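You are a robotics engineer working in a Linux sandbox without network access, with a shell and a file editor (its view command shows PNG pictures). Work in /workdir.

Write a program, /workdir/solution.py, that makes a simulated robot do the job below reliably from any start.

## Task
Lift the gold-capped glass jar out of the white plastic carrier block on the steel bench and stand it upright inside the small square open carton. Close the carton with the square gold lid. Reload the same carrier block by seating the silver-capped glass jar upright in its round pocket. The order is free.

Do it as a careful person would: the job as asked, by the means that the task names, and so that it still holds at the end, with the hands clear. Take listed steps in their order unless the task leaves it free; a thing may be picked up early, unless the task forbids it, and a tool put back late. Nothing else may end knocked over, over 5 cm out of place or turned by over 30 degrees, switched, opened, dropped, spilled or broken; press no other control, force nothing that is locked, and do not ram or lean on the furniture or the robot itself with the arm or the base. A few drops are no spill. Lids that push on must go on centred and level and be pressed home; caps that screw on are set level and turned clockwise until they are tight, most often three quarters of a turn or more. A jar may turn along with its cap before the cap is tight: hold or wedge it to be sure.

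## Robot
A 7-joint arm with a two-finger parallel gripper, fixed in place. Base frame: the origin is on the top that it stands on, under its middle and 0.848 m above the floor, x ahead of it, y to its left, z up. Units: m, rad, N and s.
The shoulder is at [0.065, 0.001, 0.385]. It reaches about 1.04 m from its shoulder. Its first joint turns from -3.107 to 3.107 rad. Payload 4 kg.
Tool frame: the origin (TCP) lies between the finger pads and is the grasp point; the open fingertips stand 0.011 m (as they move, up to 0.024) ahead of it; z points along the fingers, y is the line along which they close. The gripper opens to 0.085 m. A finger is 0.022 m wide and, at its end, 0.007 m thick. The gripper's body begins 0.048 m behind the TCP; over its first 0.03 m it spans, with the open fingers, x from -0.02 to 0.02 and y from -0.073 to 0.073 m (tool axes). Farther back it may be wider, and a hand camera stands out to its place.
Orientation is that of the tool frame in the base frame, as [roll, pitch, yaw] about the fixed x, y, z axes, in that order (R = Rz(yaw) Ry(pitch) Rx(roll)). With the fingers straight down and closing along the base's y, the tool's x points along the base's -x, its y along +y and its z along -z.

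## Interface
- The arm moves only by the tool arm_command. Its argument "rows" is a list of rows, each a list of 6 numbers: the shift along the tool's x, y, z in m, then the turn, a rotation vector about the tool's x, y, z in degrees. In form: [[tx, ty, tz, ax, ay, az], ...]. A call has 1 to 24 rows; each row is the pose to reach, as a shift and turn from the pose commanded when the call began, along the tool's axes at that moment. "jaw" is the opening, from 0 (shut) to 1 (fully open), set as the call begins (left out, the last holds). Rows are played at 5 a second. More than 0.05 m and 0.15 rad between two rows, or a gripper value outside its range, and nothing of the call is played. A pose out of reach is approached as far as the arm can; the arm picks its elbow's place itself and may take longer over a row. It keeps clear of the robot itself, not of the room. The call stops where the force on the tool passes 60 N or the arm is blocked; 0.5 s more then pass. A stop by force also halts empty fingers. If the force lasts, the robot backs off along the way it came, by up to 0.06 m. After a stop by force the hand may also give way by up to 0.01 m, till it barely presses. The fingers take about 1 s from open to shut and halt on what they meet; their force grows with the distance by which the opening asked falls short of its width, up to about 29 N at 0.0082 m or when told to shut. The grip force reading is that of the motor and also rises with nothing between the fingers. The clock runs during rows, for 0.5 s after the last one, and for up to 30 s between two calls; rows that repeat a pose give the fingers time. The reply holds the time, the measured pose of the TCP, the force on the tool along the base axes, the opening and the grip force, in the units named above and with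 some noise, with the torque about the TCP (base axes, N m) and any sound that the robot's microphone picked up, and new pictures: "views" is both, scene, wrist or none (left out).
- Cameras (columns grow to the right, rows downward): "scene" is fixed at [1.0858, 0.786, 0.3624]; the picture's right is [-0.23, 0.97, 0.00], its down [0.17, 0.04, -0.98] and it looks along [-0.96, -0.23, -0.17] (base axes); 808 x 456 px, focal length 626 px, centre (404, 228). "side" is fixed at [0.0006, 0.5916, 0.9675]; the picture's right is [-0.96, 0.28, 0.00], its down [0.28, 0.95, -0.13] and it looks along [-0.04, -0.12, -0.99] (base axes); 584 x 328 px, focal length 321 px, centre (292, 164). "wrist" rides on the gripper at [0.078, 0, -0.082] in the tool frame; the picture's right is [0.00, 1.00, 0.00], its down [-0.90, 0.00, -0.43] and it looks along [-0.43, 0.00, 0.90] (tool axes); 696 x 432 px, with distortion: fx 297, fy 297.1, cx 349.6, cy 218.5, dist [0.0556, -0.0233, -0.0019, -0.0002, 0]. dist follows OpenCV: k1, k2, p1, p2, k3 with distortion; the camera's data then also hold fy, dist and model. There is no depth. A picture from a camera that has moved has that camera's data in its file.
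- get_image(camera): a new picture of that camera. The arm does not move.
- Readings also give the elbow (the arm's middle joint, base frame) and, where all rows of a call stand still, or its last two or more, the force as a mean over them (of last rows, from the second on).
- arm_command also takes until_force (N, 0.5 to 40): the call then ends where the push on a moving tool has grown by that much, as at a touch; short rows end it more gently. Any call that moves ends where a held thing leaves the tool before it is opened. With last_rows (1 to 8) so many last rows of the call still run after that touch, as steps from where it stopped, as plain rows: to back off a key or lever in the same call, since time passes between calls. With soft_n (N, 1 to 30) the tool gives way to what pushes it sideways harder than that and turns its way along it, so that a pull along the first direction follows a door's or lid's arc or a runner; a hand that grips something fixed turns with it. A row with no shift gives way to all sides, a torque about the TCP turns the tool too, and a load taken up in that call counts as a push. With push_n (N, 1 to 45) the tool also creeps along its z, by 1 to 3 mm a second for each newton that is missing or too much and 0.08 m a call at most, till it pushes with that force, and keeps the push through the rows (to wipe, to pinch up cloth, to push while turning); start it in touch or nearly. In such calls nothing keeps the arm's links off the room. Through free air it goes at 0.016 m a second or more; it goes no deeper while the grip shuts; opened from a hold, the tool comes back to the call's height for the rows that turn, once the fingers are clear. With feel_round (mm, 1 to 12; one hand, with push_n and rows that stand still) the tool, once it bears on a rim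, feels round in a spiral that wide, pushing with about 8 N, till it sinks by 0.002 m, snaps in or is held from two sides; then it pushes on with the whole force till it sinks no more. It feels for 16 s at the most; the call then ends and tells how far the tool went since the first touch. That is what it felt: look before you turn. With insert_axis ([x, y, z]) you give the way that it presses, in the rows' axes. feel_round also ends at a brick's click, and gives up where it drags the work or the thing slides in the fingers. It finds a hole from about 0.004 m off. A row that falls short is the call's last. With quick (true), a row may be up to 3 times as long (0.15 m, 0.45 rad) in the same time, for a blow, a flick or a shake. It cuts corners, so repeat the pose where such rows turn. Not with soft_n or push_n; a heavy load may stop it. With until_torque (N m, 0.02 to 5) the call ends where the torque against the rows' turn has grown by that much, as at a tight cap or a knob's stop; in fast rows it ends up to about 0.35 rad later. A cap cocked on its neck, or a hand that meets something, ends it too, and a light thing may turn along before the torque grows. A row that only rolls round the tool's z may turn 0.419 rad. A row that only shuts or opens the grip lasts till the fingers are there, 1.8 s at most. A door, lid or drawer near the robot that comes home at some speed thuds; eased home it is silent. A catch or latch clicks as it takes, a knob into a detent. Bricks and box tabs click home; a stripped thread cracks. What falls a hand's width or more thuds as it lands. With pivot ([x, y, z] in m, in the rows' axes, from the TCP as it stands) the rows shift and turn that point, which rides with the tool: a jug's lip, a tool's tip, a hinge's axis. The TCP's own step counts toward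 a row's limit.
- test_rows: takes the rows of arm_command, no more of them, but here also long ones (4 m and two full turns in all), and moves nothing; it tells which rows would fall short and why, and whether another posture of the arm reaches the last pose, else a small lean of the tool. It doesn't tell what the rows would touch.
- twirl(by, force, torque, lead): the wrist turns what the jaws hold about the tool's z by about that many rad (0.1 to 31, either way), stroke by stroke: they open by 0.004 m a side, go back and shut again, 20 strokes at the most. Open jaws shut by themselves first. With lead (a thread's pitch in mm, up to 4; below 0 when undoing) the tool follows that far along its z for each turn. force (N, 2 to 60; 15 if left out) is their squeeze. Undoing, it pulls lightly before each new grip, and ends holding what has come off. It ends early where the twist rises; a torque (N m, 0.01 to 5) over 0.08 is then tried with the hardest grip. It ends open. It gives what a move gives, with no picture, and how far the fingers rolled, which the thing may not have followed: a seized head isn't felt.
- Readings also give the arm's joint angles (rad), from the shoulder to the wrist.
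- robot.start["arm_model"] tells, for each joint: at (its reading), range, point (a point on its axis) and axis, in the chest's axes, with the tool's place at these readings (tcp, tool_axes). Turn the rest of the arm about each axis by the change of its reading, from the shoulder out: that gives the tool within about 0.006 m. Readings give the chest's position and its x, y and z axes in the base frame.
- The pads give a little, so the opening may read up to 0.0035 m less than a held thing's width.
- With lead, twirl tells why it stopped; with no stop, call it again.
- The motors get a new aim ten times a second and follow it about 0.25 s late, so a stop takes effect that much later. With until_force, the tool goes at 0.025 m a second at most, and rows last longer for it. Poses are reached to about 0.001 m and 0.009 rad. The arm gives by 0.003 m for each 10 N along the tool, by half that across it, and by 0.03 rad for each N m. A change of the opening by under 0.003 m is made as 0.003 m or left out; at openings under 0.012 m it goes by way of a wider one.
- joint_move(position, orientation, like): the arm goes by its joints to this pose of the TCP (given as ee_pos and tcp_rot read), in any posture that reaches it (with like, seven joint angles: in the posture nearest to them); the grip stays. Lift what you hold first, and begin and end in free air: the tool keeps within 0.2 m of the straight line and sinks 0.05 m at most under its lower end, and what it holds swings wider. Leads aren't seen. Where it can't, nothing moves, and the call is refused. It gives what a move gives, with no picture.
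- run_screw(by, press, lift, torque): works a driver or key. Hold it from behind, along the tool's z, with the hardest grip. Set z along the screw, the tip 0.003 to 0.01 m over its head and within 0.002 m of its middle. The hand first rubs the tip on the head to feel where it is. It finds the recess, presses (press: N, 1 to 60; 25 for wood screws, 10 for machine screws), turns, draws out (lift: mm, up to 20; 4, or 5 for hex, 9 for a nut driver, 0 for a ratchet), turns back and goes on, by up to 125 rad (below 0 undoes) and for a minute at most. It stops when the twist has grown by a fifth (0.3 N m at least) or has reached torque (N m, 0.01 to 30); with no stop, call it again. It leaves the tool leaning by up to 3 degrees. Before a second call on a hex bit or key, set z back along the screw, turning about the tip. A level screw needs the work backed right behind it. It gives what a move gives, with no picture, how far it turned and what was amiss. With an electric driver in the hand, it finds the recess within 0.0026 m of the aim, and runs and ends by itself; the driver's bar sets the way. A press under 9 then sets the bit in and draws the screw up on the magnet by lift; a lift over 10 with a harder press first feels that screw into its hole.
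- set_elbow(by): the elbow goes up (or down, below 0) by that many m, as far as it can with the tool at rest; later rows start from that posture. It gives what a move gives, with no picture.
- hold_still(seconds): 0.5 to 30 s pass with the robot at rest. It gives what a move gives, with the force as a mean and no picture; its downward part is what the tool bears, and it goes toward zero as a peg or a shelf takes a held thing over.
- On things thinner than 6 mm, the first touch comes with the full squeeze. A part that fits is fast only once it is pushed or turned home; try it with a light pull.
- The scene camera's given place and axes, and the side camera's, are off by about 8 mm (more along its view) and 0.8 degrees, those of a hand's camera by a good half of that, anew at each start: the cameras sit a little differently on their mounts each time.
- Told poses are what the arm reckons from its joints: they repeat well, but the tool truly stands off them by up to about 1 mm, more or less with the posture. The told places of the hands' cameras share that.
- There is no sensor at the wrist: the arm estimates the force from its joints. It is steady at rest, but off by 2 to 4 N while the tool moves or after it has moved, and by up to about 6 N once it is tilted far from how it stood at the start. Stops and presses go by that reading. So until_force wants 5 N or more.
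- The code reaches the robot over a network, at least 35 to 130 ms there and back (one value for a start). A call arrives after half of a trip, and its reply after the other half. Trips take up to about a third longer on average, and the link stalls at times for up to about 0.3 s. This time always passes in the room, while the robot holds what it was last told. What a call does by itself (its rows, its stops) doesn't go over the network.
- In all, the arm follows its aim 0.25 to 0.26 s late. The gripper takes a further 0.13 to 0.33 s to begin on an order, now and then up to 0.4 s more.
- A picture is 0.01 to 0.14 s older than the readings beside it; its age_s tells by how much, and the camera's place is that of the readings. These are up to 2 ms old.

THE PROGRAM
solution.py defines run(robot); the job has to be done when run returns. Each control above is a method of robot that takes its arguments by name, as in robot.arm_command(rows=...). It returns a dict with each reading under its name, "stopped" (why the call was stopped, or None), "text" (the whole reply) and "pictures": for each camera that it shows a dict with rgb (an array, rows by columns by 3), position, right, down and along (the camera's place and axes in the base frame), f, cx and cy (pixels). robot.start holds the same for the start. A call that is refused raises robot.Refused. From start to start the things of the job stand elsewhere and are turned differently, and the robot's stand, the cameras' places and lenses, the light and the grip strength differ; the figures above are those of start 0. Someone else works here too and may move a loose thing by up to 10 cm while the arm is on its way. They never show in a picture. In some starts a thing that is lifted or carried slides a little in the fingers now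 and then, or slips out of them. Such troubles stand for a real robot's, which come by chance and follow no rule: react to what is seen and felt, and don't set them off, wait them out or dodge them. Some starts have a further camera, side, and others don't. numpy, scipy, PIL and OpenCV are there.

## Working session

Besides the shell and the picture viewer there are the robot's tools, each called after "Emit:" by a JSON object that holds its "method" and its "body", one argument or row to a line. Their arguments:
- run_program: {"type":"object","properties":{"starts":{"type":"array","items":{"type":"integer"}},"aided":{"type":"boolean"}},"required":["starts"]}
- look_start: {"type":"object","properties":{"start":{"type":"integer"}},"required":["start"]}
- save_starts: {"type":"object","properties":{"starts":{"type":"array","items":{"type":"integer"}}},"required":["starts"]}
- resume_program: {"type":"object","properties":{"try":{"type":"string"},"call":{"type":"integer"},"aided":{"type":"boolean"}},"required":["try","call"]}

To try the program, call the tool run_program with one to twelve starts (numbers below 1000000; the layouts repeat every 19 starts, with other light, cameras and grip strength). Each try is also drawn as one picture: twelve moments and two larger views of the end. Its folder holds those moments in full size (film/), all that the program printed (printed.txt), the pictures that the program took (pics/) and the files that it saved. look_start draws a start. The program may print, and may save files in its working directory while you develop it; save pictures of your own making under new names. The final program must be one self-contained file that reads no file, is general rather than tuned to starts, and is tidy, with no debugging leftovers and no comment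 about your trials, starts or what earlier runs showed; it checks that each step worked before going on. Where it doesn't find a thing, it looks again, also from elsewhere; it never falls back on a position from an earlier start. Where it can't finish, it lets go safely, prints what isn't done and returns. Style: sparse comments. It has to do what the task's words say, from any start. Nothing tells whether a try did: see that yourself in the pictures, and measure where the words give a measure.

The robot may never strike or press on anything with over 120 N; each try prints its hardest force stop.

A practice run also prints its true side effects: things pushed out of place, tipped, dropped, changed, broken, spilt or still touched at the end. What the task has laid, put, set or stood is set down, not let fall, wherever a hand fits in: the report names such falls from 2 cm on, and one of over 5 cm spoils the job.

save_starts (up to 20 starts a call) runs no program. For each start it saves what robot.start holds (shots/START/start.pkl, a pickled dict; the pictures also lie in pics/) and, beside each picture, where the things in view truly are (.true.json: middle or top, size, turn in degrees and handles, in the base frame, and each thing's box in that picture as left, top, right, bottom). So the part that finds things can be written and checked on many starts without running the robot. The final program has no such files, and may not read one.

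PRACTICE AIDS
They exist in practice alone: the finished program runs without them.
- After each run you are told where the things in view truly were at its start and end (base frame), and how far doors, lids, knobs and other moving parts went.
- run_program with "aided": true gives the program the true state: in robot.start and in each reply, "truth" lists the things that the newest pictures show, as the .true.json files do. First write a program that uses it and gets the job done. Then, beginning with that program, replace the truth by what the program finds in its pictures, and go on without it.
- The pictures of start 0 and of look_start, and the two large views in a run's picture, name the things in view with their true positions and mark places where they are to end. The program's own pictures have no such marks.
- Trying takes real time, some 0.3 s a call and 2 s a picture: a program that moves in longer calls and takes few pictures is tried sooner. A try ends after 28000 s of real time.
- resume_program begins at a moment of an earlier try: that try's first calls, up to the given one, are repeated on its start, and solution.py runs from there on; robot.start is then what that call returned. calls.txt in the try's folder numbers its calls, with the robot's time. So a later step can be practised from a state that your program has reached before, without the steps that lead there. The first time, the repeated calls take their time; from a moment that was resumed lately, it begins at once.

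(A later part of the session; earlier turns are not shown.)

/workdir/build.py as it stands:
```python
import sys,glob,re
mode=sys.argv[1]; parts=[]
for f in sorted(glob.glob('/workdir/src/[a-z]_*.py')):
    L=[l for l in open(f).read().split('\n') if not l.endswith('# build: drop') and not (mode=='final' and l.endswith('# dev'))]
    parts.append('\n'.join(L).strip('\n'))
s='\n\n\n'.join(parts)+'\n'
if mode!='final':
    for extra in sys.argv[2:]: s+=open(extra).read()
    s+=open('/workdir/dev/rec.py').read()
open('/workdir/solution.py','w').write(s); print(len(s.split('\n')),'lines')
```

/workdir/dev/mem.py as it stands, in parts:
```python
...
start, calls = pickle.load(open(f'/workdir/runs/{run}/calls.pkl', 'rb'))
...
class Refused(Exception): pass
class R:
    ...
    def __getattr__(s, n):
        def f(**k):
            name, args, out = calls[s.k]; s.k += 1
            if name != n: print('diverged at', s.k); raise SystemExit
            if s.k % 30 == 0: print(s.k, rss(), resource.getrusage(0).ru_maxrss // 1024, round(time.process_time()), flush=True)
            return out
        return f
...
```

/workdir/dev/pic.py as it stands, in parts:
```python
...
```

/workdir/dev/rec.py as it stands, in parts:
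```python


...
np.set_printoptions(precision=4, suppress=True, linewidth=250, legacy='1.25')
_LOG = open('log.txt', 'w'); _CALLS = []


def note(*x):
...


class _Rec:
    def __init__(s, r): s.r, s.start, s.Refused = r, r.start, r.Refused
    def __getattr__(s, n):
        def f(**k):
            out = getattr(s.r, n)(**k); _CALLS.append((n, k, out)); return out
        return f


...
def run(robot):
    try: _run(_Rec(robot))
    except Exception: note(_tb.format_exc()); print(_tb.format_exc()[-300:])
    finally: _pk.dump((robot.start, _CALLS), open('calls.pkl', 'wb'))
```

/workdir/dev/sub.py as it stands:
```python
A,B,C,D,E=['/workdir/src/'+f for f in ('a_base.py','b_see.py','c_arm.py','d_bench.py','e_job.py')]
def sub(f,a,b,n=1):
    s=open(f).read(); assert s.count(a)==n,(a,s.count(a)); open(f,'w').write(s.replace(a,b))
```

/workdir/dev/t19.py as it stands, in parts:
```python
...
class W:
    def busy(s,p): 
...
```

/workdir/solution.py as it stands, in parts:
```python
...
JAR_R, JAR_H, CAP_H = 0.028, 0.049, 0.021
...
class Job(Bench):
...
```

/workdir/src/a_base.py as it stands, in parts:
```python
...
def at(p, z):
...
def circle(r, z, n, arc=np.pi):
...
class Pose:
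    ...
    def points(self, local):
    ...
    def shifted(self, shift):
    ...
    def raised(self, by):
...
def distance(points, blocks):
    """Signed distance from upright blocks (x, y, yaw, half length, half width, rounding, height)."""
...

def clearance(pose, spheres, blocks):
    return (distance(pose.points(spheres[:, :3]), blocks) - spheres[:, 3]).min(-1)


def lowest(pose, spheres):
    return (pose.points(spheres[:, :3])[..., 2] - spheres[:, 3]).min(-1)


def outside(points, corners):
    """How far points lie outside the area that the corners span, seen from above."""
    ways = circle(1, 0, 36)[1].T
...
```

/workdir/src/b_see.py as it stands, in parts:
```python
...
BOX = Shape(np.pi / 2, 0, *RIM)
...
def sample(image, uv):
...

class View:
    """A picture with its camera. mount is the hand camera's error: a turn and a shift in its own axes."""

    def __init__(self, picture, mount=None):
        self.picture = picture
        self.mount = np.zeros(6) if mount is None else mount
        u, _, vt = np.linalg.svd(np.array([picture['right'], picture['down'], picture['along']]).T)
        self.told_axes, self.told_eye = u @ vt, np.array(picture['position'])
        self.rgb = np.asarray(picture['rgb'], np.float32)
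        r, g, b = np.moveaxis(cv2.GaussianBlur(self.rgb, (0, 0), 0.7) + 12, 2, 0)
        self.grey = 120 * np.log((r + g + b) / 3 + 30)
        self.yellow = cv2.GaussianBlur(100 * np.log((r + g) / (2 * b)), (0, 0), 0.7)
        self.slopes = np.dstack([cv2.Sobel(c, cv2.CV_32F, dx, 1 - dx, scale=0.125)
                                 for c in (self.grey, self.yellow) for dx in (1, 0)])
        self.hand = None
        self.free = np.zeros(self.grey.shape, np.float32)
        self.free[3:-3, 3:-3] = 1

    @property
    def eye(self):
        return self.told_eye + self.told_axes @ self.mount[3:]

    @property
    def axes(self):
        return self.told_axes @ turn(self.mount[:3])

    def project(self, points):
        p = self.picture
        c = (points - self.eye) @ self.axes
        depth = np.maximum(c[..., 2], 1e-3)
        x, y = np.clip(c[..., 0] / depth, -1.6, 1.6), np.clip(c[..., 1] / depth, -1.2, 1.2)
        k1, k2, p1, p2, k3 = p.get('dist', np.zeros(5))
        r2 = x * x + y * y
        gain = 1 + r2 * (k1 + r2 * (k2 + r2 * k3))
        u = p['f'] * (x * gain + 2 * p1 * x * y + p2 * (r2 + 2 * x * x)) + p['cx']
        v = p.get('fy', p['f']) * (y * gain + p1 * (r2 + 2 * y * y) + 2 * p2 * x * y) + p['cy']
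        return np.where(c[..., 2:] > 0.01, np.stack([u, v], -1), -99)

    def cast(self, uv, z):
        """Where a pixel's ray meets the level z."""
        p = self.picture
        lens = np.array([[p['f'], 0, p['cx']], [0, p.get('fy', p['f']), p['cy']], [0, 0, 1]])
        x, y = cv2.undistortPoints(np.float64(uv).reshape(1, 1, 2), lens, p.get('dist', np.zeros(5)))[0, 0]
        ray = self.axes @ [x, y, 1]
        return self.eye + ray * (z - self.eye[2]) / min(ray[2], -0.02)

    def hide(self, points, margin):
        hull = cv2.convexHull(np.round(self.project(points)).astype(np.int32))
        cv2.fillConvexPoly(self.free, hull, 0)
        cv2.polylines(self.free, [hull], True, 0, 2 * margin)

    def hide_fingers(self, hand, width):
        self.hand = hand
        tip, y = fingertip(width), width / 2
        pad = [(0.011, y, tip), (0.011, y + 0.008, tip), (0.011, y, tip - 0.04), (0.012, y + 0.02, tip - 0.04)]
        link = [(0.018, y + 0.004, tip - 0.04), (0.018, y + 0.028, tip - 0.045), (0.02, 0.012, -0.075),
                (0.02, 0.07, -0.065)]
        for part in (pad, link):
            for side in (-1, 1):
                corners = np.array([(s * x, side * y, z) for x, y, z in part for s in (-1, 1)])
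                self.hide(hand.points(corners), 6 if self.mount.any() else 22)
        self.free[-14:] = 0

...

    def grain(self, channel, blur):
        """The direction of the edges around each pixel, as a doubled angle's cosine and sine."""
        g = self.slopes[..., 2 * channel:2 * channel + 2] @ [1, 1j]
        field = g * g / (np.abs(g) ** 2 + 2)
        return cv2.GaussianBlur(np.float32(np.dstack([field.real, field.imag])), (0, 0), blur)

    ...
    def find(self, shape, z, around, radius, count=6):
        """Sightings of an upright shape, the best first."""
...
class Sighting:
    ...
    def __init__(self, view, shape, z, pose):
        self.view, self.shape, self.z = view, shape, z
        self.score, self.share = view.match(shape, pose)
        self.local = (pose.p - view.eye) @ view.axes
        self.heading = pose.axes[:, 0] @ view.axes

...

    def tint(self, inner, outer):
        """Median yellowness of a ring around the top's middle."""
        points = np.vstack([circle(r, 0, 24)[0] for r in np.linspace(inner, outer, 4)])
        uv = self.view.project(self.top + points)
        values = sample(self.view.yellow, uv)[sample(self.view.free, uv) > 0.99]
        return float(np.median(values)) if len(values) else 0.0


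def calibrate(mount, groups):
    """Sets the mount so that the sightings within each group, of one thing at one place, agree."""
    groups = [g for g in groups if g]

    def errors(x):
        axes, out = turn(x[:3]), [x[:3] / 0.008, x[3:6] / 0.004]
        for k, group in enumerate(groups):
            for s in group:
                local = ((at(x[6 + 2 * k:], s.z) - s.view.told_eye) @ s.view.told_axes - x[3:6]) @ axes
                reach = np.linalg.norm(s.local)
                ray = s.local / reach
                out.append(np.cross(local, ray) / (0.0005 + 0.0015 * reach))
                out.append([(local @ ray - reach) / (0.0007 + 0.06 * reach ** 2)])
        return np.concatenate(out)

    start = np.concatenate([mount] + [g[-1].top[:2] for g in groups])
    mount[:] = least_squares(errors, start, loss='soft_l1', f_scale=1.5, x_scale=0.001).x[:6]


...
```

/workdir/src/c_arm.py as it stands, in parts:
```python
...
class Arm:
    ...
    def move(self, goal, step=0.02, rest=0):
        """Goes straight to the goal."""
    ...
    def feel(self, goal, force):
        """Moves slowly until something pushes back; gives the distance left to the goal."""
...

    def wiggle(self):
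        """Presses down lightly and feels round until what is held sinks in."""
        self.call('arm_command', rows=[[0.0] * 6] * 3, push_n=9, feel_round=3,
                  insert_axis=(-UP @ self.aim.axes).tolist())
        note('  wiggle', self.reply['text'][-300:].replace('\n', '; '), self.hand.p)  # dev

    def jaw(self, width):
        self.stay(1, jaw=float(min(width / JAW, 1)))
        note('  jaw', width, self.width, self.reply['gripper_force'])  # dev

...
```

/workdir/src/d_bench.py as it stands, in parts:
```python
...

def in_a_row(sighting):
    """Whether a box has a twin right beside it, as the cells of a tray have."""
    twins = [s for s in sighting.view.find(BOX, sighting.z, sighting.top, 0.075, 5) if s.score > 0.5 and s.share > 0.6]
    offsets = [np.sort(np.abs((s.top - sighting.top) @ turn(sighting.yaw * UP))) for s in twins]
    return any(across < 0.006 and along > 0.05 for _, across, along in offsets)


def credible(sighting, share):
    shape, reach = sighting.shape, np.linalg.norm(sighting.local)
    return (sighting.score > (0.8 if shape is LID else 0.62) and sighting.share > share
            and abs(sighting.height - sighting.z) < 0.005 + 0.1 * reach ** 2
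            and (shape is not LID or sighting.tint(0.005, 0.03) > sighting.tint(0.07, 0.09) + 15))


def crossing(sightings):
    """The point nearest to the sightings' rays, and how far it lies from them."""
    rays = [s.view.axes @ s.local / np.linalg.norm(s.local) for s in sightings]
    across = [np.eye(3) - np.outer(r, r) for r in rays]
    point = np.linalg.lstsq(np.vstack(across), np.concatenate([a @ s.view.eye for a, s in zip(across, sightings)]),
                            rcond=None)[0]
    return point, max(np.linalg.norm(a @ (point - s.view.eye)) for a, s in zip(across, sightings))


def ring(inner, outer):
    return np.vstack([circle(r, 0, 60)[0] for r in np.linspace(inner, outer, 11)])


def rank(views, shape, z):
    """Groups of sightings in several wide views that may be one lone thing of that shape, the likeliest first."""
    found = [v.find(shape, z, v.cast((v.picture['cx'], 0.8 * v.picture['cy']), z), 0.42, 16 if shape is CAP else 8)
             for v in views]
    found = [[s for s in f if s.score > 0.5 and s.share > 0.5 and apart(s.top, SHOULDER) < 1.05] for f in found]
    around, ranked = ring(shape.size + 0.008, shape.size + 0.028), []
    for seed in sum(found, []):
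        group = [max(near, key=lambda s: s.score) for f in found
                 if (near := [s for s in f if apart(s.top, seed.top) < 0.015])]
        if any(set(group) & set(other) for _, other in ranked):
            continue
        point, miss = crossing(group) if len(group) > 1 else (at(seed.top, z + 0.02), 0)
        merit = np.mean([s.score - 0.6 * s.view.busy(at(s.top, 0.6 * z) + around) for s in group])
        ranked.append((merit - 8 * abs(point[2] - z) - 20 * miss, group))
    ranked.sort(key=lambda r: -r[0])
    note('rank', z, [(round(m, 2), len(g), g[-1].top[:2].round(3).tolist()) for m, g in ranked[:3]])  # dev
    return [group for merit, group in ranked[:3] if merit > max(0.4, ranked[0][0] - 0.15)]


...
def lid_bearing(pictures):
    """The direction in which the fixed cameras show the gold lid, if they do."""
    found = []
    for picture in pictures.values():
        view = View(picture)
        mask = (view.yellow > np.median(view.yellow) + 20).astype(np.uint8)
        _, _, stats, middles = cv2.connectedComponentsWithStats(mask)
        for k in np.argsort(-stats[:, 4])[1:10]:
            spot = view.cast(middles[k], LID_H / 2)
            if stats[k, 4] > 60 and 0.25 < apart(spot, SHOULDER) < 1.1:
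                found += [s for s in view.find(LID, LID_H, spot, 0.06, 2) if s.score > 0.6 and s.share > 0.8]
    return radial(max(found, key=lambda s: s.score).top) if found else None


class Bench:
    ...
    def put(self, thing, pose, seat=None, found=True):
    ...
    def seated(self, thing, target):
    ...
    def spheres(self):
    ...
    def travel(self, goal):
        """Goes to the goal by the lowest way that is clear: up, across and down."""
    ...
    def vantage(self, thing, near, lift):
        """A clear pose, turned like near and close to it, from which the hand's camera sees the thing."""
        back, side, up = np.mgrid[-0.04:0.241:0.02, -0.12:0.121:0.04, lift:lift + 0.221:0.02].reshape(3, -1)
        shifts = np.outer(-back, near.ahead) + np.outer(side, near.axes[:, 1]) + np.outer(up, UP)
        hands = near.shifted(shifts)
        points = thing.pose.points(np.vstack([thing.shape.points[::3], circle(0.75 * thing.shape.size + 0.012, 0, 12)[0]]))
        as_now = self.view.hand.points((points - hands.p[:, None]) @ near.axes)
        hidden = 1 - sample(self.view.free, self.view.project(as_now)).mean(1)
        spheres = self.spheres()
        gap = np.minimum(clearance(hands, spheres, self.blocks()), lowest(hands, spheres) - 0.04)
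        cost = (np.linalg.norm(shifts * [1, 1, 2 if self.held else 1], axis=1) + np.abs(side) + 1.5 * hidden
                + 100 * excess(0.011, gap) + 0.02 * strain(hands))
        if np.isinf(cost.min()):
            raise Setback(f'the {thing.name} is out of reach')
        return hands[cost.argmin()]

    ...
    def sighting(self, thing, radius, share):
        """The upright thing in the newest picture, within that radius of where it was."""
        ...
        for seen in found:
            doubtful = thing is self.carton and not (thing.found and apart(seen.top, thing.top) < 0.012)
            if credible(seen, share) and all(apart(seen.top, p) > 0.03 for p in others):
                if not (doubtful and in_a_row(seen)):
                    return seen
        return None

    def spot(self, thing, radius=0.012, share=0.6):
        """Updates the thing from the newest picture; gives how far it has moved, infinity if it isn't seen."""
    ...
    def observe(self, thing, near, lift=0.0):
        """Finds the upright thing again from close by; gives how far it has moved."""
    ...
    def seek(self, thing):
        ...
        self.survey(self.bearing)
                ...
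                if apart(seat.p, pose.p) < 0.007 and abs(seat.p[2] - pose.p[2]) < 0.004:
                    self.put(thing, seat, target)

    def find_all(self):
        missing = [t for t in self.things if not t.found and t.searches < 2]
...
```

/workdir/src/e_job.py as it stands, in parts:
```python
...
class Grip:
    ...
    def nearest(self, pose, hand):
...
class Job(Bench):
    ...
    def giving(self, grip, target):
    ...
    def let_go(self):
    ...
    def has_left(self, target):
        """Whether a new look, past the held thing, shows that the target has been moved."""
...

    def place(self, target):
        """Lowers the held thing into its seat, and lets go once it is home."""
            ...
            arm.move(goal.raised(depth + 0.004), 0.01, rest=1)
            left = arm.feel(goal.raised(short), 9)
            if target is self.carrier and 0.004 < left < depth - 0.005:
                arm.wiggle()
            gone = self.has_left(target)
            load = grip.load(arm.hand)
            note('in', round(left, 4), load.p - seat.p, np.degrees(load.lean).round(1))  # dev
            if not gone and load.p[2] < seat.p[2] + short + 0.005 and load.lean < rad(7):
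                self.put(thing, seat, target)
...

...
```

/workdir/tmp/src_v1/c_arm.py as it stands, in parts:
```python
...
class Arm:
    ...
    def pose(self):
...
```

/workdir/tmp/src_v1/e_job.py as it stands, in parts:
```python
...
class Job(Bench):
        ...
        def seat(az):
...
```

View /workdir/tmp/s.png

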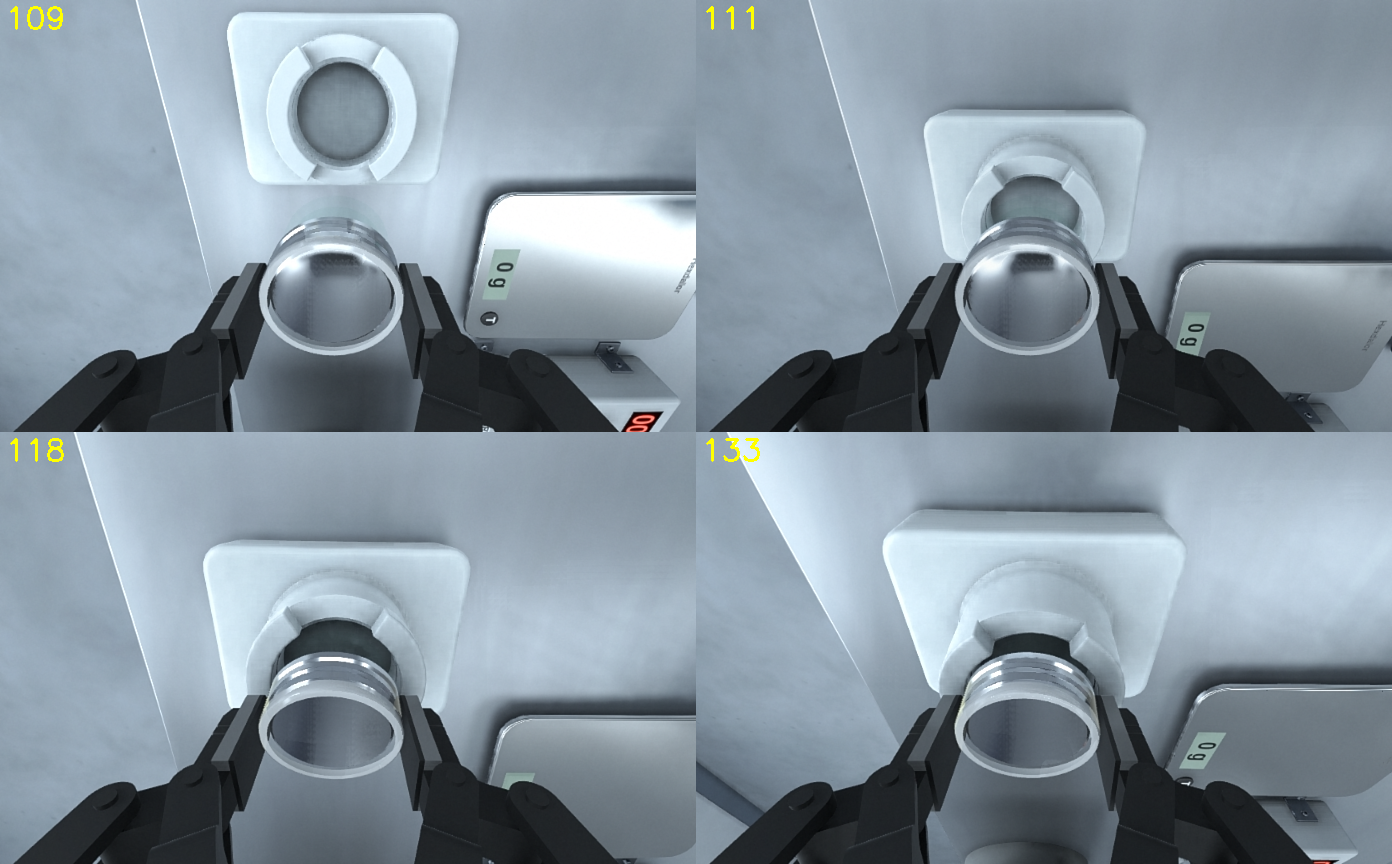

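```bash
cd /workdir/dev && cat > e1.py <<'EOF'
from sub import *
sub(B, '''class View:
    """A picture with its camera. mount is the hand camera's error: a turn and a shift in its own axes."""

    def __init__(self, picture, mount=None):
        self.picture = picture
        self.mount = np.zeros(6) if mount is None else mount
        u, _, vt = np.linalg.svd(np.array([picture['right'], picture['down'], picture['along']]).T)
        self.told_axes, self.told_eye = u @ vt, np.array(picture['position'])
        self.rgb = np.asarray(picture['rgb'], np.float32)
        r, g, b = np.moveaxis(cv2.GaussianBlur(self.rgb, (0, 0), 0.7) + 12, 2, 0)
        self.grey = 120 * np.log((r + g + b) / 3 + 30)
        self.yellow = cv2.GaussianBlur(100 * np.log((r + g) / (2 * b)), (0, 0), 0.7)
        self.slopes = np.dstack([cv2.Sobel(c, cv2.CV_32F, dx, 1 - dx, scale=0.125)
                                 for c in (self.grey, self.yellow) for dx in (1, 0)])
        self.hand = None
        self.free = np.zeros(self.grey.shape, np.float32)
        self.free[3:-3, 3:-3] = 1
''', '''class Camera:
    """mount is the hand camera's error: a turn and a shift in its own axes."""

    def __init__(self, picture, mount):
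        self.lens = {name: value for name, value in picture.items() if name != 'rgb'}
        self.mount = mount
        u, _, vt = np.linalg.svd(np.array([picture['right'], picture['down'], picture['along']]).T)
        self.told_axes, self.told_eye = u @ vt, np.array(picture['position'])
''')
sub(B, "        p = self.picture\n", "        p = self.lens\n", 2)
sub(B, '''        lens = np.array([[p['f'], 0, p['cx']], [0, p.get('fy', p['f']), p['cy']], [0, 0, 1]])
        x, y = cv2.undistortPoints(np.float64(uv).reshape(1, 1, 2), lens, p.get('dist', np.zeros(5)))[0, 0]''',
'''        matrix = np.array([[p['f'], 0, p['cx']], [0, p.get('fy', p['f']), p['cy']], [0, 0, 1]])
        x, y = cv2.undistortPoints(np.float64(uv).reshape(1, 1, 2), matrix, p.get('dist', np.zeros(5)))[0, 0]''')
sub(B, '''min(ray[2], -0.02)

    def hide(''', '''min(ray[2], -0.02)


class View(Camera):
    """A picture with its camera; free marks what the hand and its load do not hide."""

    def __init__(self, picture, mount):
        super().__init__(picture, mount)
        r, g, b = np.moveaxis(cv2.GaussianBlur(np.float32(picture['rgb']), (0, 0), 0.7) + 12, 2, 0)
        self.grey = 120 * np.log((r + g + b) / 3 + 30)
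        self.yellow = cv2.GaussianBlur(100 * np.log((r + g) / (2 * b)), (0, 0), 0.7)
        self.slopes = np.dstack([cv2.Sobel(c, cv2.CV_32F, dx, 1 - dx, scale=0.125)
                                 for c in (self.grey, self.yellow) for dx in (1, 0)])
        self.hand = None
        self.free = np.zeros(self.grey.shape, np.float32)
        self.free[3:-3, 3:-3] = 1

    def hide(''')
sub(B, "        self.view, self.shape, self.z = view, shape, z\n", "        self.camera, self.shape, self.z = Camera(view.lens, view.mount), shape, z\n")
s = open(B).read()
i = s.index("    def tint(self, inner, outer):"); j = s.index("def calibrate")
s = s[:i].rstrip() + "\n\n\n" + s[j:]
s = s.replace("self.view.", "self.camera.").replace("s.view.", "s.camera.")
s = s.replace('''    def grain(self, channel, blur):''', '''    def tint(self, points):
        """Their median yellowness."""
        uv = self.project(points)
        values = sample(self.yellow, uv)[sample(self.free, uv) > 0.99]
        return float(np.median(values)) if len(values) else 0.0

    def grain(self, channel, blur):''')
open(B, 'w').write(s)
sub(D, '''def in_a_row(sighting):''', '''def ring(inner, outer):
    return np.vstack([circle(r, 0, 60)[0] for r in np.linspace(inner, outer, 11)])


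def in_a_row(view, sighting):''')
sub(D, '''def ring(inner, outer):
    return np.vstack([circle(r, 0, 60)[0] for r in np.linspace(inner, outer, 11)])


def rank''', 'def rank')
sub(D, "sighting.view.find(BOX", "view.find(BOX")
sub(D, '''def credible(sighting, share):
    shape, reach = sighting.shape, np.linalg.norm(sighting.local)''', '''def credible(view, sighting, share):
    shape, top, reach = sighting.shape, sighting.top, np.linalg.norm(sighting.local)''')
sub(D, "sighting.tint(0.005, 0.03) > sighting.tint(0.07, 0.09) + 15", "view.tint(top + ring(0.005, 0.03)) > view.tint(top + ring(0.07, 0.09)) + 15")
sub(D, '''    rays = [s.view.axes @ s.local / np.linalg.norm(s.local) for s in sightings]
    across = [np.eye(3) - np.outer(r, r) for r in rays]
    point = np.linalg.lstsq(np.vstack(across), np.concatenate([a @ s.view.eye for a, s in zip(across, sightings)]),
                            rcond=None)[0]
    return point, max(np.linalg.norm(a @ (point - s.view.eye)) for a, s in zip(across, sightings))''',
'''    rays = [s.camera.axes @ s.local / np.linalg.norm(s.local) for s in sightings]
    lines = [(np.eye(3) - np.outer(r, r), s.camera.eye) for r, s in zip(rays, sightings)]
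    point = np.linalg.pinv(sum(across for across, _ in lines)) @ sum(across @ eye for across, eye in lines)
    return point, max(np.linalg.norm(across @ (point - eye)) for across, eye in lines)''')
sub(D, "v.cast((v.picture['cx'], 0.8 * v.picture['cy']), z)", "v.cast((v.lens['cx'], 0.8 * v.lens['cy']), z)")
sub(D, '''    around, ranked = ring(shape.size + 0.008, shape.size + 0.028), []
    for seed in sum(found, []):''', '''    around, ranked = ring(shape.size + 0.008, shape.size + 0.028), []
    alone = {s: s.score - 0.6 * v.busy(at(s.top, 0.6 * z) + around) for v, f in zip(views, found) for s in f}
    for seed in alone:''')
sub(D, '''        merit = np.mean([s.score - 0.6 * s.view.busy(at(s.top, 0.6 * z) + around) for s in group])
        ranked.append((merit - 8''', '''        ranked.append((np.mean([alone[s] for s in group]) - 8''')
sub(D, "view = View(picture)", "view = View(picture, np.zeros(6))")
sub(D, "credible(seen, share)", "credible(self.view, seen, share)")
sub(D, "in_a_row(seen)", "in_a_row(self.view, seen)")
sub(A, '''def clearance(pose, spheres, blocks):
    return (distance(pose.points(spheres[:, :3]), blocks) - spheres[:, 3]).min(-1)


def lowest(pose, spheres):
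    return (pose.points(spheres[:, :3])[..., 2] - spheres[:, 3]).min(-1)''',
'''def clearance(pose, spheres, blocks):
    """The least gap between the blocks and the spheres (x, y, z, radius) that ride with the pose."""
    gap = np.inf
    for part in np.array_split(spheres, 1 + pose.p.size * len(spheres) // 150000):
        gap = np.minimum(gap, (distance(pose.points(part[:, :3]), blocks) - part[:, 3]).min(-1, initial=np.inf))
    return gap


def lowest(pose, spheres):
    return pose.p[..., 2] + (pose.axes[..., 2, :] @ spheres[:, :3].T - spheres[:, 3]).min(-1)''')
EOF
python3 e1.py && cd .. && python3 build.py dev && python3 dev/mem.py 038_start404 && diff <(cut -c1-150 tmp/log.txt | sed 's/^ *[0-9]* //') <(cut -c1-150 runs/038_start404/log.txt| sed 's/^ *[0-9]* //') | head -5; python3 dev/mem.py 038_start407 | tail -4
```

```text
1629 lines
base 59 imports 123
30 164 280 22
60 185 280 24
90 185 280 26
120 186 280 29
150 197 280 34
calls 175 of 175 peak MB 280 cpu 37
240 232 299 65
270 232 299 70
300 225 299 73
calls 309 of 309 peak MB 299 cpu 73
```

```bash
cd /workdir && for f in runs/0[1-3]*/log.txt; do awk -v f=$f '/plan silver/{s=1} /plan (lid|gold)/{s=0} s&&/ in [0-9]/{printf "%s:%s ", substr(f,6,length(f)-13), $3}' $f; done | tr ' ' '\n' | awk -F: '{n++; if($2>0.003){print; b++}} END{print b, "of", n}' | tr '\n' ' '
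```

```text
024_start1:0.00974920164726875 033_start209:0.0107 033_start209:0.0084 033_start220:0.0095 034_start240:0.012 038_start407:0.0116 038_start407:0.0112 038_start407:0.0082 038_start407:0.0098 9 of 53 
```

```bash
cd /workdir && python3 - <<'EOF'
s=open('dev/rec.py').read()
s=s.replace("""            out = getattr(s.r, n)(**k); _CALLS.append((n, k, out)); return out
""","""            if len(_CALLS) < len(_PAST):
                name, _, out = _PAST[len(_CALLS)]; assert name == n, 'replay diverged'
                _CALLS.append((n, k, out))
                if 'refused' in out: raise s.Refused(out['refused'])
                return out
            try: out = getattr(s.r, n)(**k)
            except s.Refused as e: _CALLS.append((n, k, {'refused': str(e)})); raise
            _CALLS.append((n, k, out)); return out
""").replace("_CALLS = []\n","_CALLS = []; _PAST = []\nif 'RESUME' in globals():\n    _START, _PAST = _pk.load(open(f'/workdir/runs/{RESUME[0]}/calls.pkl', 'rb')); _PAST = _PAST[:RESUME[1]]\n")
s=s.replace("s.r, s.start, s.Refused = r, r.start, r.Refused","s.r, s.start, s.Refused = r, (_START if _PAST else r.start), r.Refused")
s=s.replace("_pk.dump((robot.start, _CALLS)","_pk.dump((_START if _PAST else robot.start, _CALLS)")
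open('dev/rec.py','w').write(s)
s=open('dev/mem.py').read()
s=s.replace("            return out","            if 'refused' in out: raise Refused(out['refused'])\n            return out")
open('dev/mem.py','w').write(s)
EOF
cat > dev/x_probe.py <<'EOF'

_hl = Job.has_left
def _probe(self, target):
    out = _hl(self, target)
    if target is self.carrier:
        s = self.view.find(target.shape, target.z, target.top, 0.012, 2)
        load = self.held.load(self.arm.hand)
        if s: print('probe', (1e3*(s[0].top - target.top)).round(1)[:2], 'rel', (1e3*(s[0].top - load.points(np.array([[0,0,-JAR_H]]))[0])).round(1), round(s[0].score,2), round(s[0].share,2), 'h', round(1e3*(s[0].height-s[0].z),1), 'mount', (self.arm.mount*1e3).round(1))
    return out
Job.has_left = _probe
EOF
python3 build.py dev dev/x_probe.py; cp solution.py tmp/probe.py; (for r in 407 401; do echo $r; python3 dev/mem.py 038_start$r /workdir/tmp/probe.py | grep probe; done) & (for r in 402 404 408; do echo $r; python3 dev/mem.py 038_start$r /workdir/tmp/probe.py | grep probe; done) > tmp/o2; wait; cat tmp/o2; python3 build.py dev
```

```text
1648 lines
407
probe [-0.6  0.4] rel [ -0.5   0.8 -12. ] 0.9 0.6 h -1.2 mount [-4.1  4.9 -1.2  8.2 -1.9 -2.4]
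probe [-0.7  0.6] rel [ 0.2 -7.7 18.8] 0.86 0.49 h -1.0 mount [-4.1  4.9 -1.2  8.2 -1.9 -2.4]
probe [-0.4  0.8] rel [ -1.1   2.4 -11.1] 0.85 0.67 h -1.4 mount [-4.1  4.9 -1.2  8.2 -1.9 -2.4]
probe [ 2.  -3.8] rel [ 1.3  3.2 28.3] 0.75 0.5 h 0.0 mount [-4.1  4.9 -1.2  8.2 -1.9 -2.4]
probe [-0.5  0.6] rel [  0.1   0.3 -11.8] 0.85 0.66 h -1.4 mount [-4.1  4.9 -1.2  8.2 -1.9 -2.4]
probe [-3.5  4.9] rel [ 1.   2.3 27.9] 0.74 0.5 h -0.4 mount [-4.1  4.9 -1.2  8.2 -1.9 -2.4]
probe [-0.3  0.6] rel [ -1.    0.4 -11.4] 0.85 0.64 h -1.5 mount [-4.1  4.9 -1.2  8.2 -1.9 -2.4]
probe [-1.   4.3] rel [ 0.9  1.2 27.6] 0.72 0.5 h -0.1 mount [-4.1  4.9 -1.2  8.2 -1.9 -2.4]
probe [-0.1 -0. ] rel [  0.2   0.1 -11.6] 0.88 0.58 h -1.1 mount [-4.4  9.4 -6.5  6.4 -1.3 -2.2]
probe [-0.4  0.5] rel [-0.4  0.8 27.1] 0.81 0.45 h -1.0 mount [-4.4  9.4 -6.5  6.4 -1.3 -2.2]
401
probe [-0.6  0.4] rel [  0.    0.1 -12.3] 0.87 0.58 h -1.3 mount [ 3.9 -1.5 -7.6  0.4  2.1 -9. ]
probe [-0.7  0.2] rel [-0.6  0.  27.3] 0.77 0.45 h -0.8 mount [ 3.9 -1.5 -7.6  0.4  2.1 -9. ]
402
probe [-0.6 -0.1] rel [ -0.5  -0.1 -11.2] 0.92 0.58 h -0.7 mount [ 7.2  7.  -0.3 -4.8  0.5 -5.9]
probe [-0.2  0.3] rel [-0.4  0.4 27.2] 0.89 0.45 h -0.7 mount [ 7.2  7.  -0.3 -4.8  0.5 -5.9]
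404
probe [-0.1 -0.2] rel [ -0.4  -0.5 -12.3] 0.9 0.57 h -0.2 mount [ 3.5 -2.5 -3.3 -3.2  1.5 -4.1]
probe [-0.1 -0.1] rel [-0.1  0.6 27.1] 0.82 0.45 h -0.3 mount [ 3.5 -2.5 -3.3 -3.2  1.5 -4.1]
408
probe [-0.3 -0.3] rel [  0.1   0.8 -12. ] 0.88 0.59 h -0.3 mount [-0.6  3.1 -2.5 -3.9  3.3  0.1]
probe [-0.4  0.3] rel [-0.6  0.6 26.8] 0.82 0.44 h -0.9 mount [-0.6  3.1 -2.5 -3.9  3.3  0.1]
1638 lines
```

```bash
cd /workdir/dev && cat > e2.py <<'EOF'
from sub import *
s=open(C).read()
i=s.index("    def wiggle(self):"); j=s.index("    def jaw(self, width):")
open(C,'w').write(s[:i]+s[j:])
sub(E, '''    def place(self, target):''', '''    def insert(self, goal, target):
        """Lowers the held thing; where a jar catches on the pocket's low rim, tries a little to either side."""
        arm = self.arm
        left = arm.feel(goal, 9)
        for shift in (0.001, 0, -0.001, 0, 0.002, 0.001) if target is self.carrier else ():
            if 0.004 < left < 0.016:
                aside = goal.shifted(shift * target.pose.axes[:, 1])
                arm.move(aside.raised(left + 0.003), rest=1)
                left = arm.feel(aside, 9)
                note('  aside', shift, round(left, 4))  # dev
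        target.sightings = []

    def place(self, target):''')
sub(E, '''            left = arm.feel(goal.raised(short), 9)
            if target is self.carrier and 0.004 < left < depth - 0.005:
                arm.wiggle()
            gone = self.has_left(target)
            load = grip.load(arm.hand)
            note('in', round(left, 4), load.p - seat.p, np.degrees(load.lean).round(1))  # dev
''', '''            self.insert(goal.raised(short), target)
            gone = self.has_left(target) and self.spot(target, share=0.3) > 0.012
            load = grip.load(arm.hand)
            note('in', gone, load.p - seat.p, np.degrees(load.lean).round(1))  # dev
''')
sub(E, '''                self.put(thing, seat, target)
                target.sightings = []
                return self.let_go()''', '''                self.put(thing, self.seated(thing, target), target)
                return self.let_go()''')
EOF
python3 e2.py; cat > x_seat.py <<'EOF'

RESUME = ('038_start407', 111)
_ins = Job.insert
def _trial(self, goal, target):
    if target is not self.carrier: return _ins(self, goal, target)
    arm = self.arm
    for dx, dy in ((0, 0), (0, 1), (0, -1.5), (1.5, 0), (0, 2), (0, -2.5), (-1.5, 1), (1, -1.5), (0, 0)):
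        if (dx, dy) != (0, 0) or getattr(self, 'again', 0):
            arm.move(arm.pose.raised(0.042), 0.01)
            hand = self.giving(self.held, target)[1]
            self.observe(target, hand.raised(0.027), 0.014)
            goal = self.held.nearest(self.seated(self.silver, target), hand).raised(-0.001).shifted([dx / 1e3, dy / 1e3, 0])
            self.travel(goal.raised(0.04)); arm.move(goal.raised(0.032), 0.01, rest=1)
        self.again = 1
        _ins(self, goal, target)
        gone = self.has_left(target) and self.spot(target, share=0.3) > 0.012
        load = self.held.load(arm.hand)
        note('TRIAL', dx, dy, gone, (load.p - self.seated(self.silver, target).p) * 1e3, np.degrees(load.lean).round(1), target.top)
    raise SystemExit
Job.insert = _trial
EOF
cd .. && python3 build.py dev dev/x_seat.py
```

```text
1661 lines
```

Emit:
{"method": "resume_program", "body": {
  "try": "038_start407",
  "call": 111
}}

```text
start 407: the program ran to its end; ended at 1018 s after 533 calls; force stops 0; side effects: stock jar/cap is still touched; picture: runs/039_start407/film.png
truly, at the start (base frame, m): gold-capped cream jar middle [0.025, 0.55, 0.083], turned -90.0 degrees; gift box top [0.04, 0.872, 0.003], turned 63.0 degrees; carton lid middle [0.19, 0.883, 0.008], turned 22.0 degrees; jar carton middle [0.04, 0.872, 0.027], turned 63.0 degrees; silver-capped cream jar middle [0.21, 0.59, 0.021], turned -90.0 degrees; puck top [0.025, 0.55, 0.062], turned -90.0 degrees; jar cap middle [0.025, 0.55, 0.1], turned -90.0 degrees; check scale tare button middle [0.179, 0.34, 0.019], slid to -0.0 (shut 0.0, open 0.002); jar cap middle [0.21, 0.59, 0.038], turned -90.0 degrees; jar puck middle [0.025, 0.55, 0.044], turned -90.0 degrees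; outfeed start button middle [0.205, 0.23, 0.068], slid to -0.0 (shut 0.0, open 0.003); check scale middle [0.265, 0.395, 0.009], turned -90.0 degrees; press ram middle [0.46, 0.41, 0.185], slid to -0.0 (shut 0.0, open 0.056); capper button middle [0.29, 0.235, 0.068], slid to -0.0 (shut 0.0, open 0.003); outfeed stop button middle [0.205, 0.17, 0.068], slid to -0.0 (shut 0.0, open 0.003); counter reset button middle [0.29, 0.175, 0.068], slid to -0.0 (shut 0.0, open 0.003)
truly, at the end (base frame, m): gift box top [0.04, 0.872, 0.003], turned 63.0 degrees; carton lid middle [0.19, 0.883, 0.008], turned 22.0 degrees; jar carton middle [0.04, 0.872, 0.027], turned 63.0 degrees; silver-capped cream jar middle [0.025, 0.514, 0.083], turned -92.0 degrees; puck top [0.025, 0.514, 0.062], turned -90.0 degrees; jar cap middle [0.025, 0.514, 0.1], turned -92.0 degrees; jar puck middle [0.025, 0.514, 0.044], turned -90.0 degrees; packing drawer middle [0.052, 0.57, -0.11], slid to 0.0 (shut 0.0, open 0.34); check scale tare button middle [0.179, 0.34, 0.019], slid to -0.0 (shut 0.0, open 0.002); check scale middle [0.265, 0.395, 0.009], turned -90.0 degrees; outfeed start button middle [0.205, 0.23, 0.068], slid to -0.0 (shut 0.0, open 0.003); inner plug middle [0.364, 0.593, 0.007], turned -90.0 degrees; jar cap middle [0.04, 0.876, 0.042], turned -87.0 degrees; capper button middle [0.29, 0.235, 0.068], slid to -0.0 (shut 0.0, open 0.003); outfeed stop button middle [0.205, 0.17, 0.068], slid to -0.0 (shut 0.0, open 0.003); inner plug middle [0.364, 0.657, 0.007], turned -90.0 degrees
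truly, parts that move: check scale tare button slides from 0 (shut) to 2 (open) mm: -0 at the start, -0 to -0 on the way, -0 at the end; outfeed start button slides from 0 (shut) to 3 (open) mm: -0 at the start, -0 to -0 on the way, -0 at the end; press ram slides from 0 (shut) to 56 (open) mm: -0 at the start, -0 to -0 on the way, -0 at the end; capper button slides from 0 (shut) to 3 (open) mm: -0 at the start, -0 to -0 on the way, -0 at the end; outfeed stop button slides from 0 (shut) to 3 (open) mm: -0 at the start, -0 to -0 on the way, -0 at the end; counter reset button slides from 0 (shut) to 3 (open) mm: -0 at the start, -0 to -0 on the way, -0 at the end; packing drawer slides from 0 (shut) to 340 (open) mm: 0 at the start, 0 to 0 on the way, 0 at the end; seals drawer slides from 0 (shut) to 340 (open) mm: 0 at the start, 0 to 0 on the way, 0 at the end
```

```bash
cd /workdir && d=$(ls -d runs/039* | tail -1); echo $d; cat $d/printed.txt; grep -E "TRIAL|aside|SETBACK|Trace" $d/log.txt | cut -c1-140
```

```text
runs/039_start407
115 TRIAL 0 0 False [-0.2852  0.1823  0.2   ] 0.0 [0.0283 0.55   0.089 ]
125 TRIAL 0 1 False [0.0576 1.1446 0.2005] 0.3 [0.0284 0.5501 0.089 ]
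137   aside 0.001 0.0034
138 TRIAL 0 -1.5 False [-0.1105  2.5392  4.308 ] 4.4 [0.0284 0.551  0.089 ]
146 TRIAL 1.5 0 False [0.9115 0.9252 2.0627] 0.2 [0.0278 0.5467 0.089 ]
154 TRIAL 0 2 False [-0.1191  2.2091  2.0656] 0.5 [0.0277 0.5445 0.089 ]
176   aside 0.001 0.0063
181   aside 0 0.0065
186   aside -0.001 0.0068
191   aside 0 0.0065
196   aside 0.002 0.0065
201   aside 0.001 0.0067
202 TRIAL 0 -2.5 True [ 1.5344 13.1465  6.5253] 18.9 [0.0257 0.5309 0.089 ]
229   aside 0.001 0.0063
234   aside 0 0.0062
239   aside -0.001 0.0063
244   aside 0 0.0061
249   aside 0.002 0.0062
254   aside 0.001 0.0063
255 TRIAL -1.5 1 True [-1.9123  2.7448  5.4493] 9.6 [0.0249 0.5304 0.089 ]
275   aside 0.001 0.0061
280   aside 0 0.0058
285   aside -0.001 0.006
290   aside 0 0.0058
295   aside 0.002 0.0059
300   aside 0.001 0.0059
301 TRIAL 1 -1.5 False [0.8244 0.019  5.0484] 0.2 [0.021  0.5226 0.089 ]
312 SETBACK the arm did not get there
576 TRIAL 0 0 False [-0.354   0.2765  1.3545] 0.4 [0.0179 0.5052 0.089 ]
584 TRIAL 0 1 False [-0.4166  0.476   1.1343] 0.1 [0.0178 0.505  0.089 ]
592 TRIAL 0 -1.5 False [-0.2793 -0.2868  1.1405] 0.1 [0.0179 0.5051 0.089 ]
600 TRIAL 1.5 0 False [0.5647 0.9921 0.9302] 0.3 [0.0179 0.5051 0.089 ]
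610 TRIAL 0 2 False [0.054  2.1563 1.4343] 0.1 [0.0194 0.5053 0.089 ]
618 TRIAL 0 -2.5 False [-0.1435 -1.228   1.6343] 0.1 [0.0197 0.5066 0.089 ]
626 TRIAL -1.5 1 False [-1.0387  1.4011  1.0345] 0.2 [0.0197 0.5067 0.089 ]
636 TRIAL 1 -1.5 False [ 1.4583 -1.2582  0.751 ] 0.2 [0.0192 0.5078 0.089 ]
644 TRIAL 0 0 False [-0.1868  0.2366  0.9437] 0.2 [0.0207 0.5068 0.089 ]
```

```bash
cd /workdir && awk '$1>=125 && $1<=177' runs/039_start407/log.txt | grep -vE "travel|STOP|follow" | cut -c1-135; python3 dev/pic.py 039_start407 3 0.62 138 140-146 150-154 160-170 202
```

```text
125 held silver-capped jar 0.87 [-0.5459 -0.1974 -0.4229] 0.3
125 above 0.67 0.46
125 TRIAL 0 1 False [0.0576 1.1446 0.2005] 0.3 [0.0284 0.5501 0.089 ]
126   play [0.0267 0.5512 0.156 ] [-0.1419  0.671   1.4   ] [-0.7, -0.7, -0.6] 0.0556 16.7 
127   play [0.0267 0.5102 0.216 ] [ 0.2385  0.7709 -0.2   ] [-0.3, 0.9, -2.6] 0.0556 17.4 
128 held silver-capped jar 0.88 [-0.5136 -0.285  -0.3771] -0.0
128 spot carrier block 0.012 [([0.0284, 0.551], 0.95, 1.0, 0.6), ([0.0236, 0.5512], 0.35, 1.0, 0.1)]
129   play [0.0267 0.5496 0.154 ] [-0.3616  0.1357 -0.1   ] [-1.2, -0.7, 0.0] 0.0556 16.6 
130   play [0.0267 0.5496 0.146 ] [0.4384 0.2357 0.2   ] [0.5, -1.0, -0.7] 0.0556 16.7 
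132   play [0.0267 0.5496 0.114 ] [ 0.2384  2.1357 11.4   ] [0.0, 1.7, -1.0] 0.0552 17.1 
134   play [0.0267 0.5496 0.114 ] [ 0.4384  0.3357 10.9   ] [0.6, 0.9, -0.8] 0.0552 16.8 
135   play [0.0267 0.5506 0.1279] [-0.1617 -1.2643 -0.5   ] [0.1, -0.7, -0.7] 0.0552 17.2 
137   play [0.0267 0.5506 0.114 ] [0.1383 0.3357 3.4   ] [0.5, -1.0, 6.8] 0.0552 17.0 
137   aside 0.001 0.0034
138 held silver-capped jar 0.93 [ 2.5955 -0.1689  1.903 ] -4.5
138 above 0.64 0.46
138 TRIAL 0 -1.5 False [-0.1105  2.5392  4.308 ] 4.4 [0.0284 0.551  0.089 ]
139   play [0.0267 0.5506 0.156 ] [-0.5617 -0.4643  0.7   ] [-0.3, -2.9, -0.7] 0.0552 16.7 
140   play [0.0267 0.4883 0.1739] [ 0.2344 -0.5089 -0.1999] [-0.5, -1.3, -1.8] 0.0552 16.7 
141 held silver-capped jar 0.98 [-0.8695  0.0097 -0.8876] -1.3
141 spot carrier block 0.012 [([0.0278, 0.5467], 0.96, 1.0, 0.7), ([0.0334, 0.5472], 0.33, 1.0, -0.9)]
142   play [0.0277 0.5449 0.1527] [-0.4916  0.7155 -0.2456] [0.7, -1.3, -2.2] 0.0552 16.9 
143   play [0.0277 0.5449 0.1447] [0.8084 0.2155 0.2544] [-0.7, -1.5, -0.5] 0.0552 17.0 
145   play [0.0277 0.5449 0.1127] [-0.5916  0.8155  3.0544] [-0.2, -2.4, 5.9] 0.0552 16.6 
146 held silver-capped jar 0.97 [-0.1393  0.0369 -0.2171] -1.5
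146 above 0.74 0.42
146 TRIAL 1.5 0 False [0.9115 0.9252 2.0627] 0.2 [0.0278 0.5467 0.089 ]
147   play [0.0277 0.5449 0.1547] [-0.1916 -0.0845  0.0544] [0.1, -1.1, -1.1] 0.0552 16.8 
148   play [0.0258 0.4849 0.1747] [-0.4961  0.0142 -0.4456] [-1.1, -1.0, -1.6] 0.0552 16.4 
149 held silver-capped jar 0.99 [ 0.1166  0.0446 -0.0845] -1.6
149 spot carrier block 0.012 [([0.0277, 0.5445], 0.95, 1.0, 0.7), ([0.0333, 0.5448], 0.36, 0.99, -0.2)]
150   play [0.0261 0.5447 0.1527] [-0.3223  0.1952 -0.0456] [-0.8, -0.4, 0.0] 0.0552 16.7 
151   play [0.0261 0.5447 0.1447] [ 0.3777 -0.2048 -0.3456] [-1.2, -0.5, -1.3] 0.0552 17.2 
153   play [0.0261 0.5447 0.1127] [-0.1223  0.1952  3.0544] [-0.2, -3.8, 4.9] 0.0552 17.6 
154 held silver-capped jar 0.98 [-0.2595  0.0245 -0.457 ] -1.6
154 above 0.64 0.42
154 TRIAL 0 2 False [-0.1191  2.2091  2.0656] 0.5 [0.0277 0.5445 0.089 ]
155   play [0.0261 0.5447 0.1547] [-0.6223  0.0952  0.0544] [-0.8, -2.6, -2.2] 0.0552 16.7 
156   play [0.0255 0.4827 0.1747] [-0.0652 -0.2085  0.3544] [-0.5, -0.7, -2.3] 0.0552 16.9 
157 held silver-capped jar 0.99 [-0.1373  0.1174 -0.4259] -1.6
157 spot carrier block 0.012 [([0.0271, 0.5446], 0.96, 1.0, 0.6), ([0.033, 0.5447], 0.33, 1.0, 0.7)]
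158   play [0.0255 0.5403 0.1527] [-0.0264 -0.0776 -0.2456] [0.0, -1.5, -0.9] 0.0552 16.6 
159   play [0.0255 0.5403 0.1447] [-0.0264  0.0224  0.0544] [-0.7, -1.2, 1.3] 0.0552 16.7 
161   play [0.0255 0.5403 0.1127] [-0.0264  4.2224 16.0544] [0.0, -0.3, 0.3] 0.0552 16.1 
163   play [0.0255 0.5403 0.1127] [ 0.5736  4.7224 14.7544] [0.3, 1.1, -2.1] 0.0552 16.0 
165   play [0.0255 0.5403 0.1127] [ 0.7736  3.5224 13.4544] [1.2, -1.2, -1.4] 0.0552 16.1 
167   play [0.0255 0.5403 0.1127] [0.2736 3.5224 9.7544] [0.7, -2.2, -0.5] 0.0552 15.5 
169   play [0.0255 0.5403 0.1127] [0.2736 2.0224 6.6544] [0.0, 0.9, -1.2] 0.0552 16.5 
171   play [0.0255 0.5403 0.1127] [0.2736 2.0224 6.4544] [0.7, -0.8, 0.1] 0.0552 16.5 
172   play [0.0255 0.5393 0.1222] [ 0.2809 -1.6777  0.3   ] [0.2, -2.2, -1.9] 0.0552 16.2 
174   play [0.0255 0.5393 0.1127] [0.1809 0.3223 6.3544] [0.8, -1.9, 1.0] 0.0552 16.0 
176   play [0.0255 0.5393 0.1127] [ 0.1809 -0.0777  6.2544] [1.6, -1.6, 1.3] 0.0552 16.0 
176   aside 0.001 0.0063
177   play [0.0255 0.5403 0.122 ] [-0.6264 -0.3776 -0.5   ] [0.4, -1.6, -1.3] 0.0552 16.0 
```

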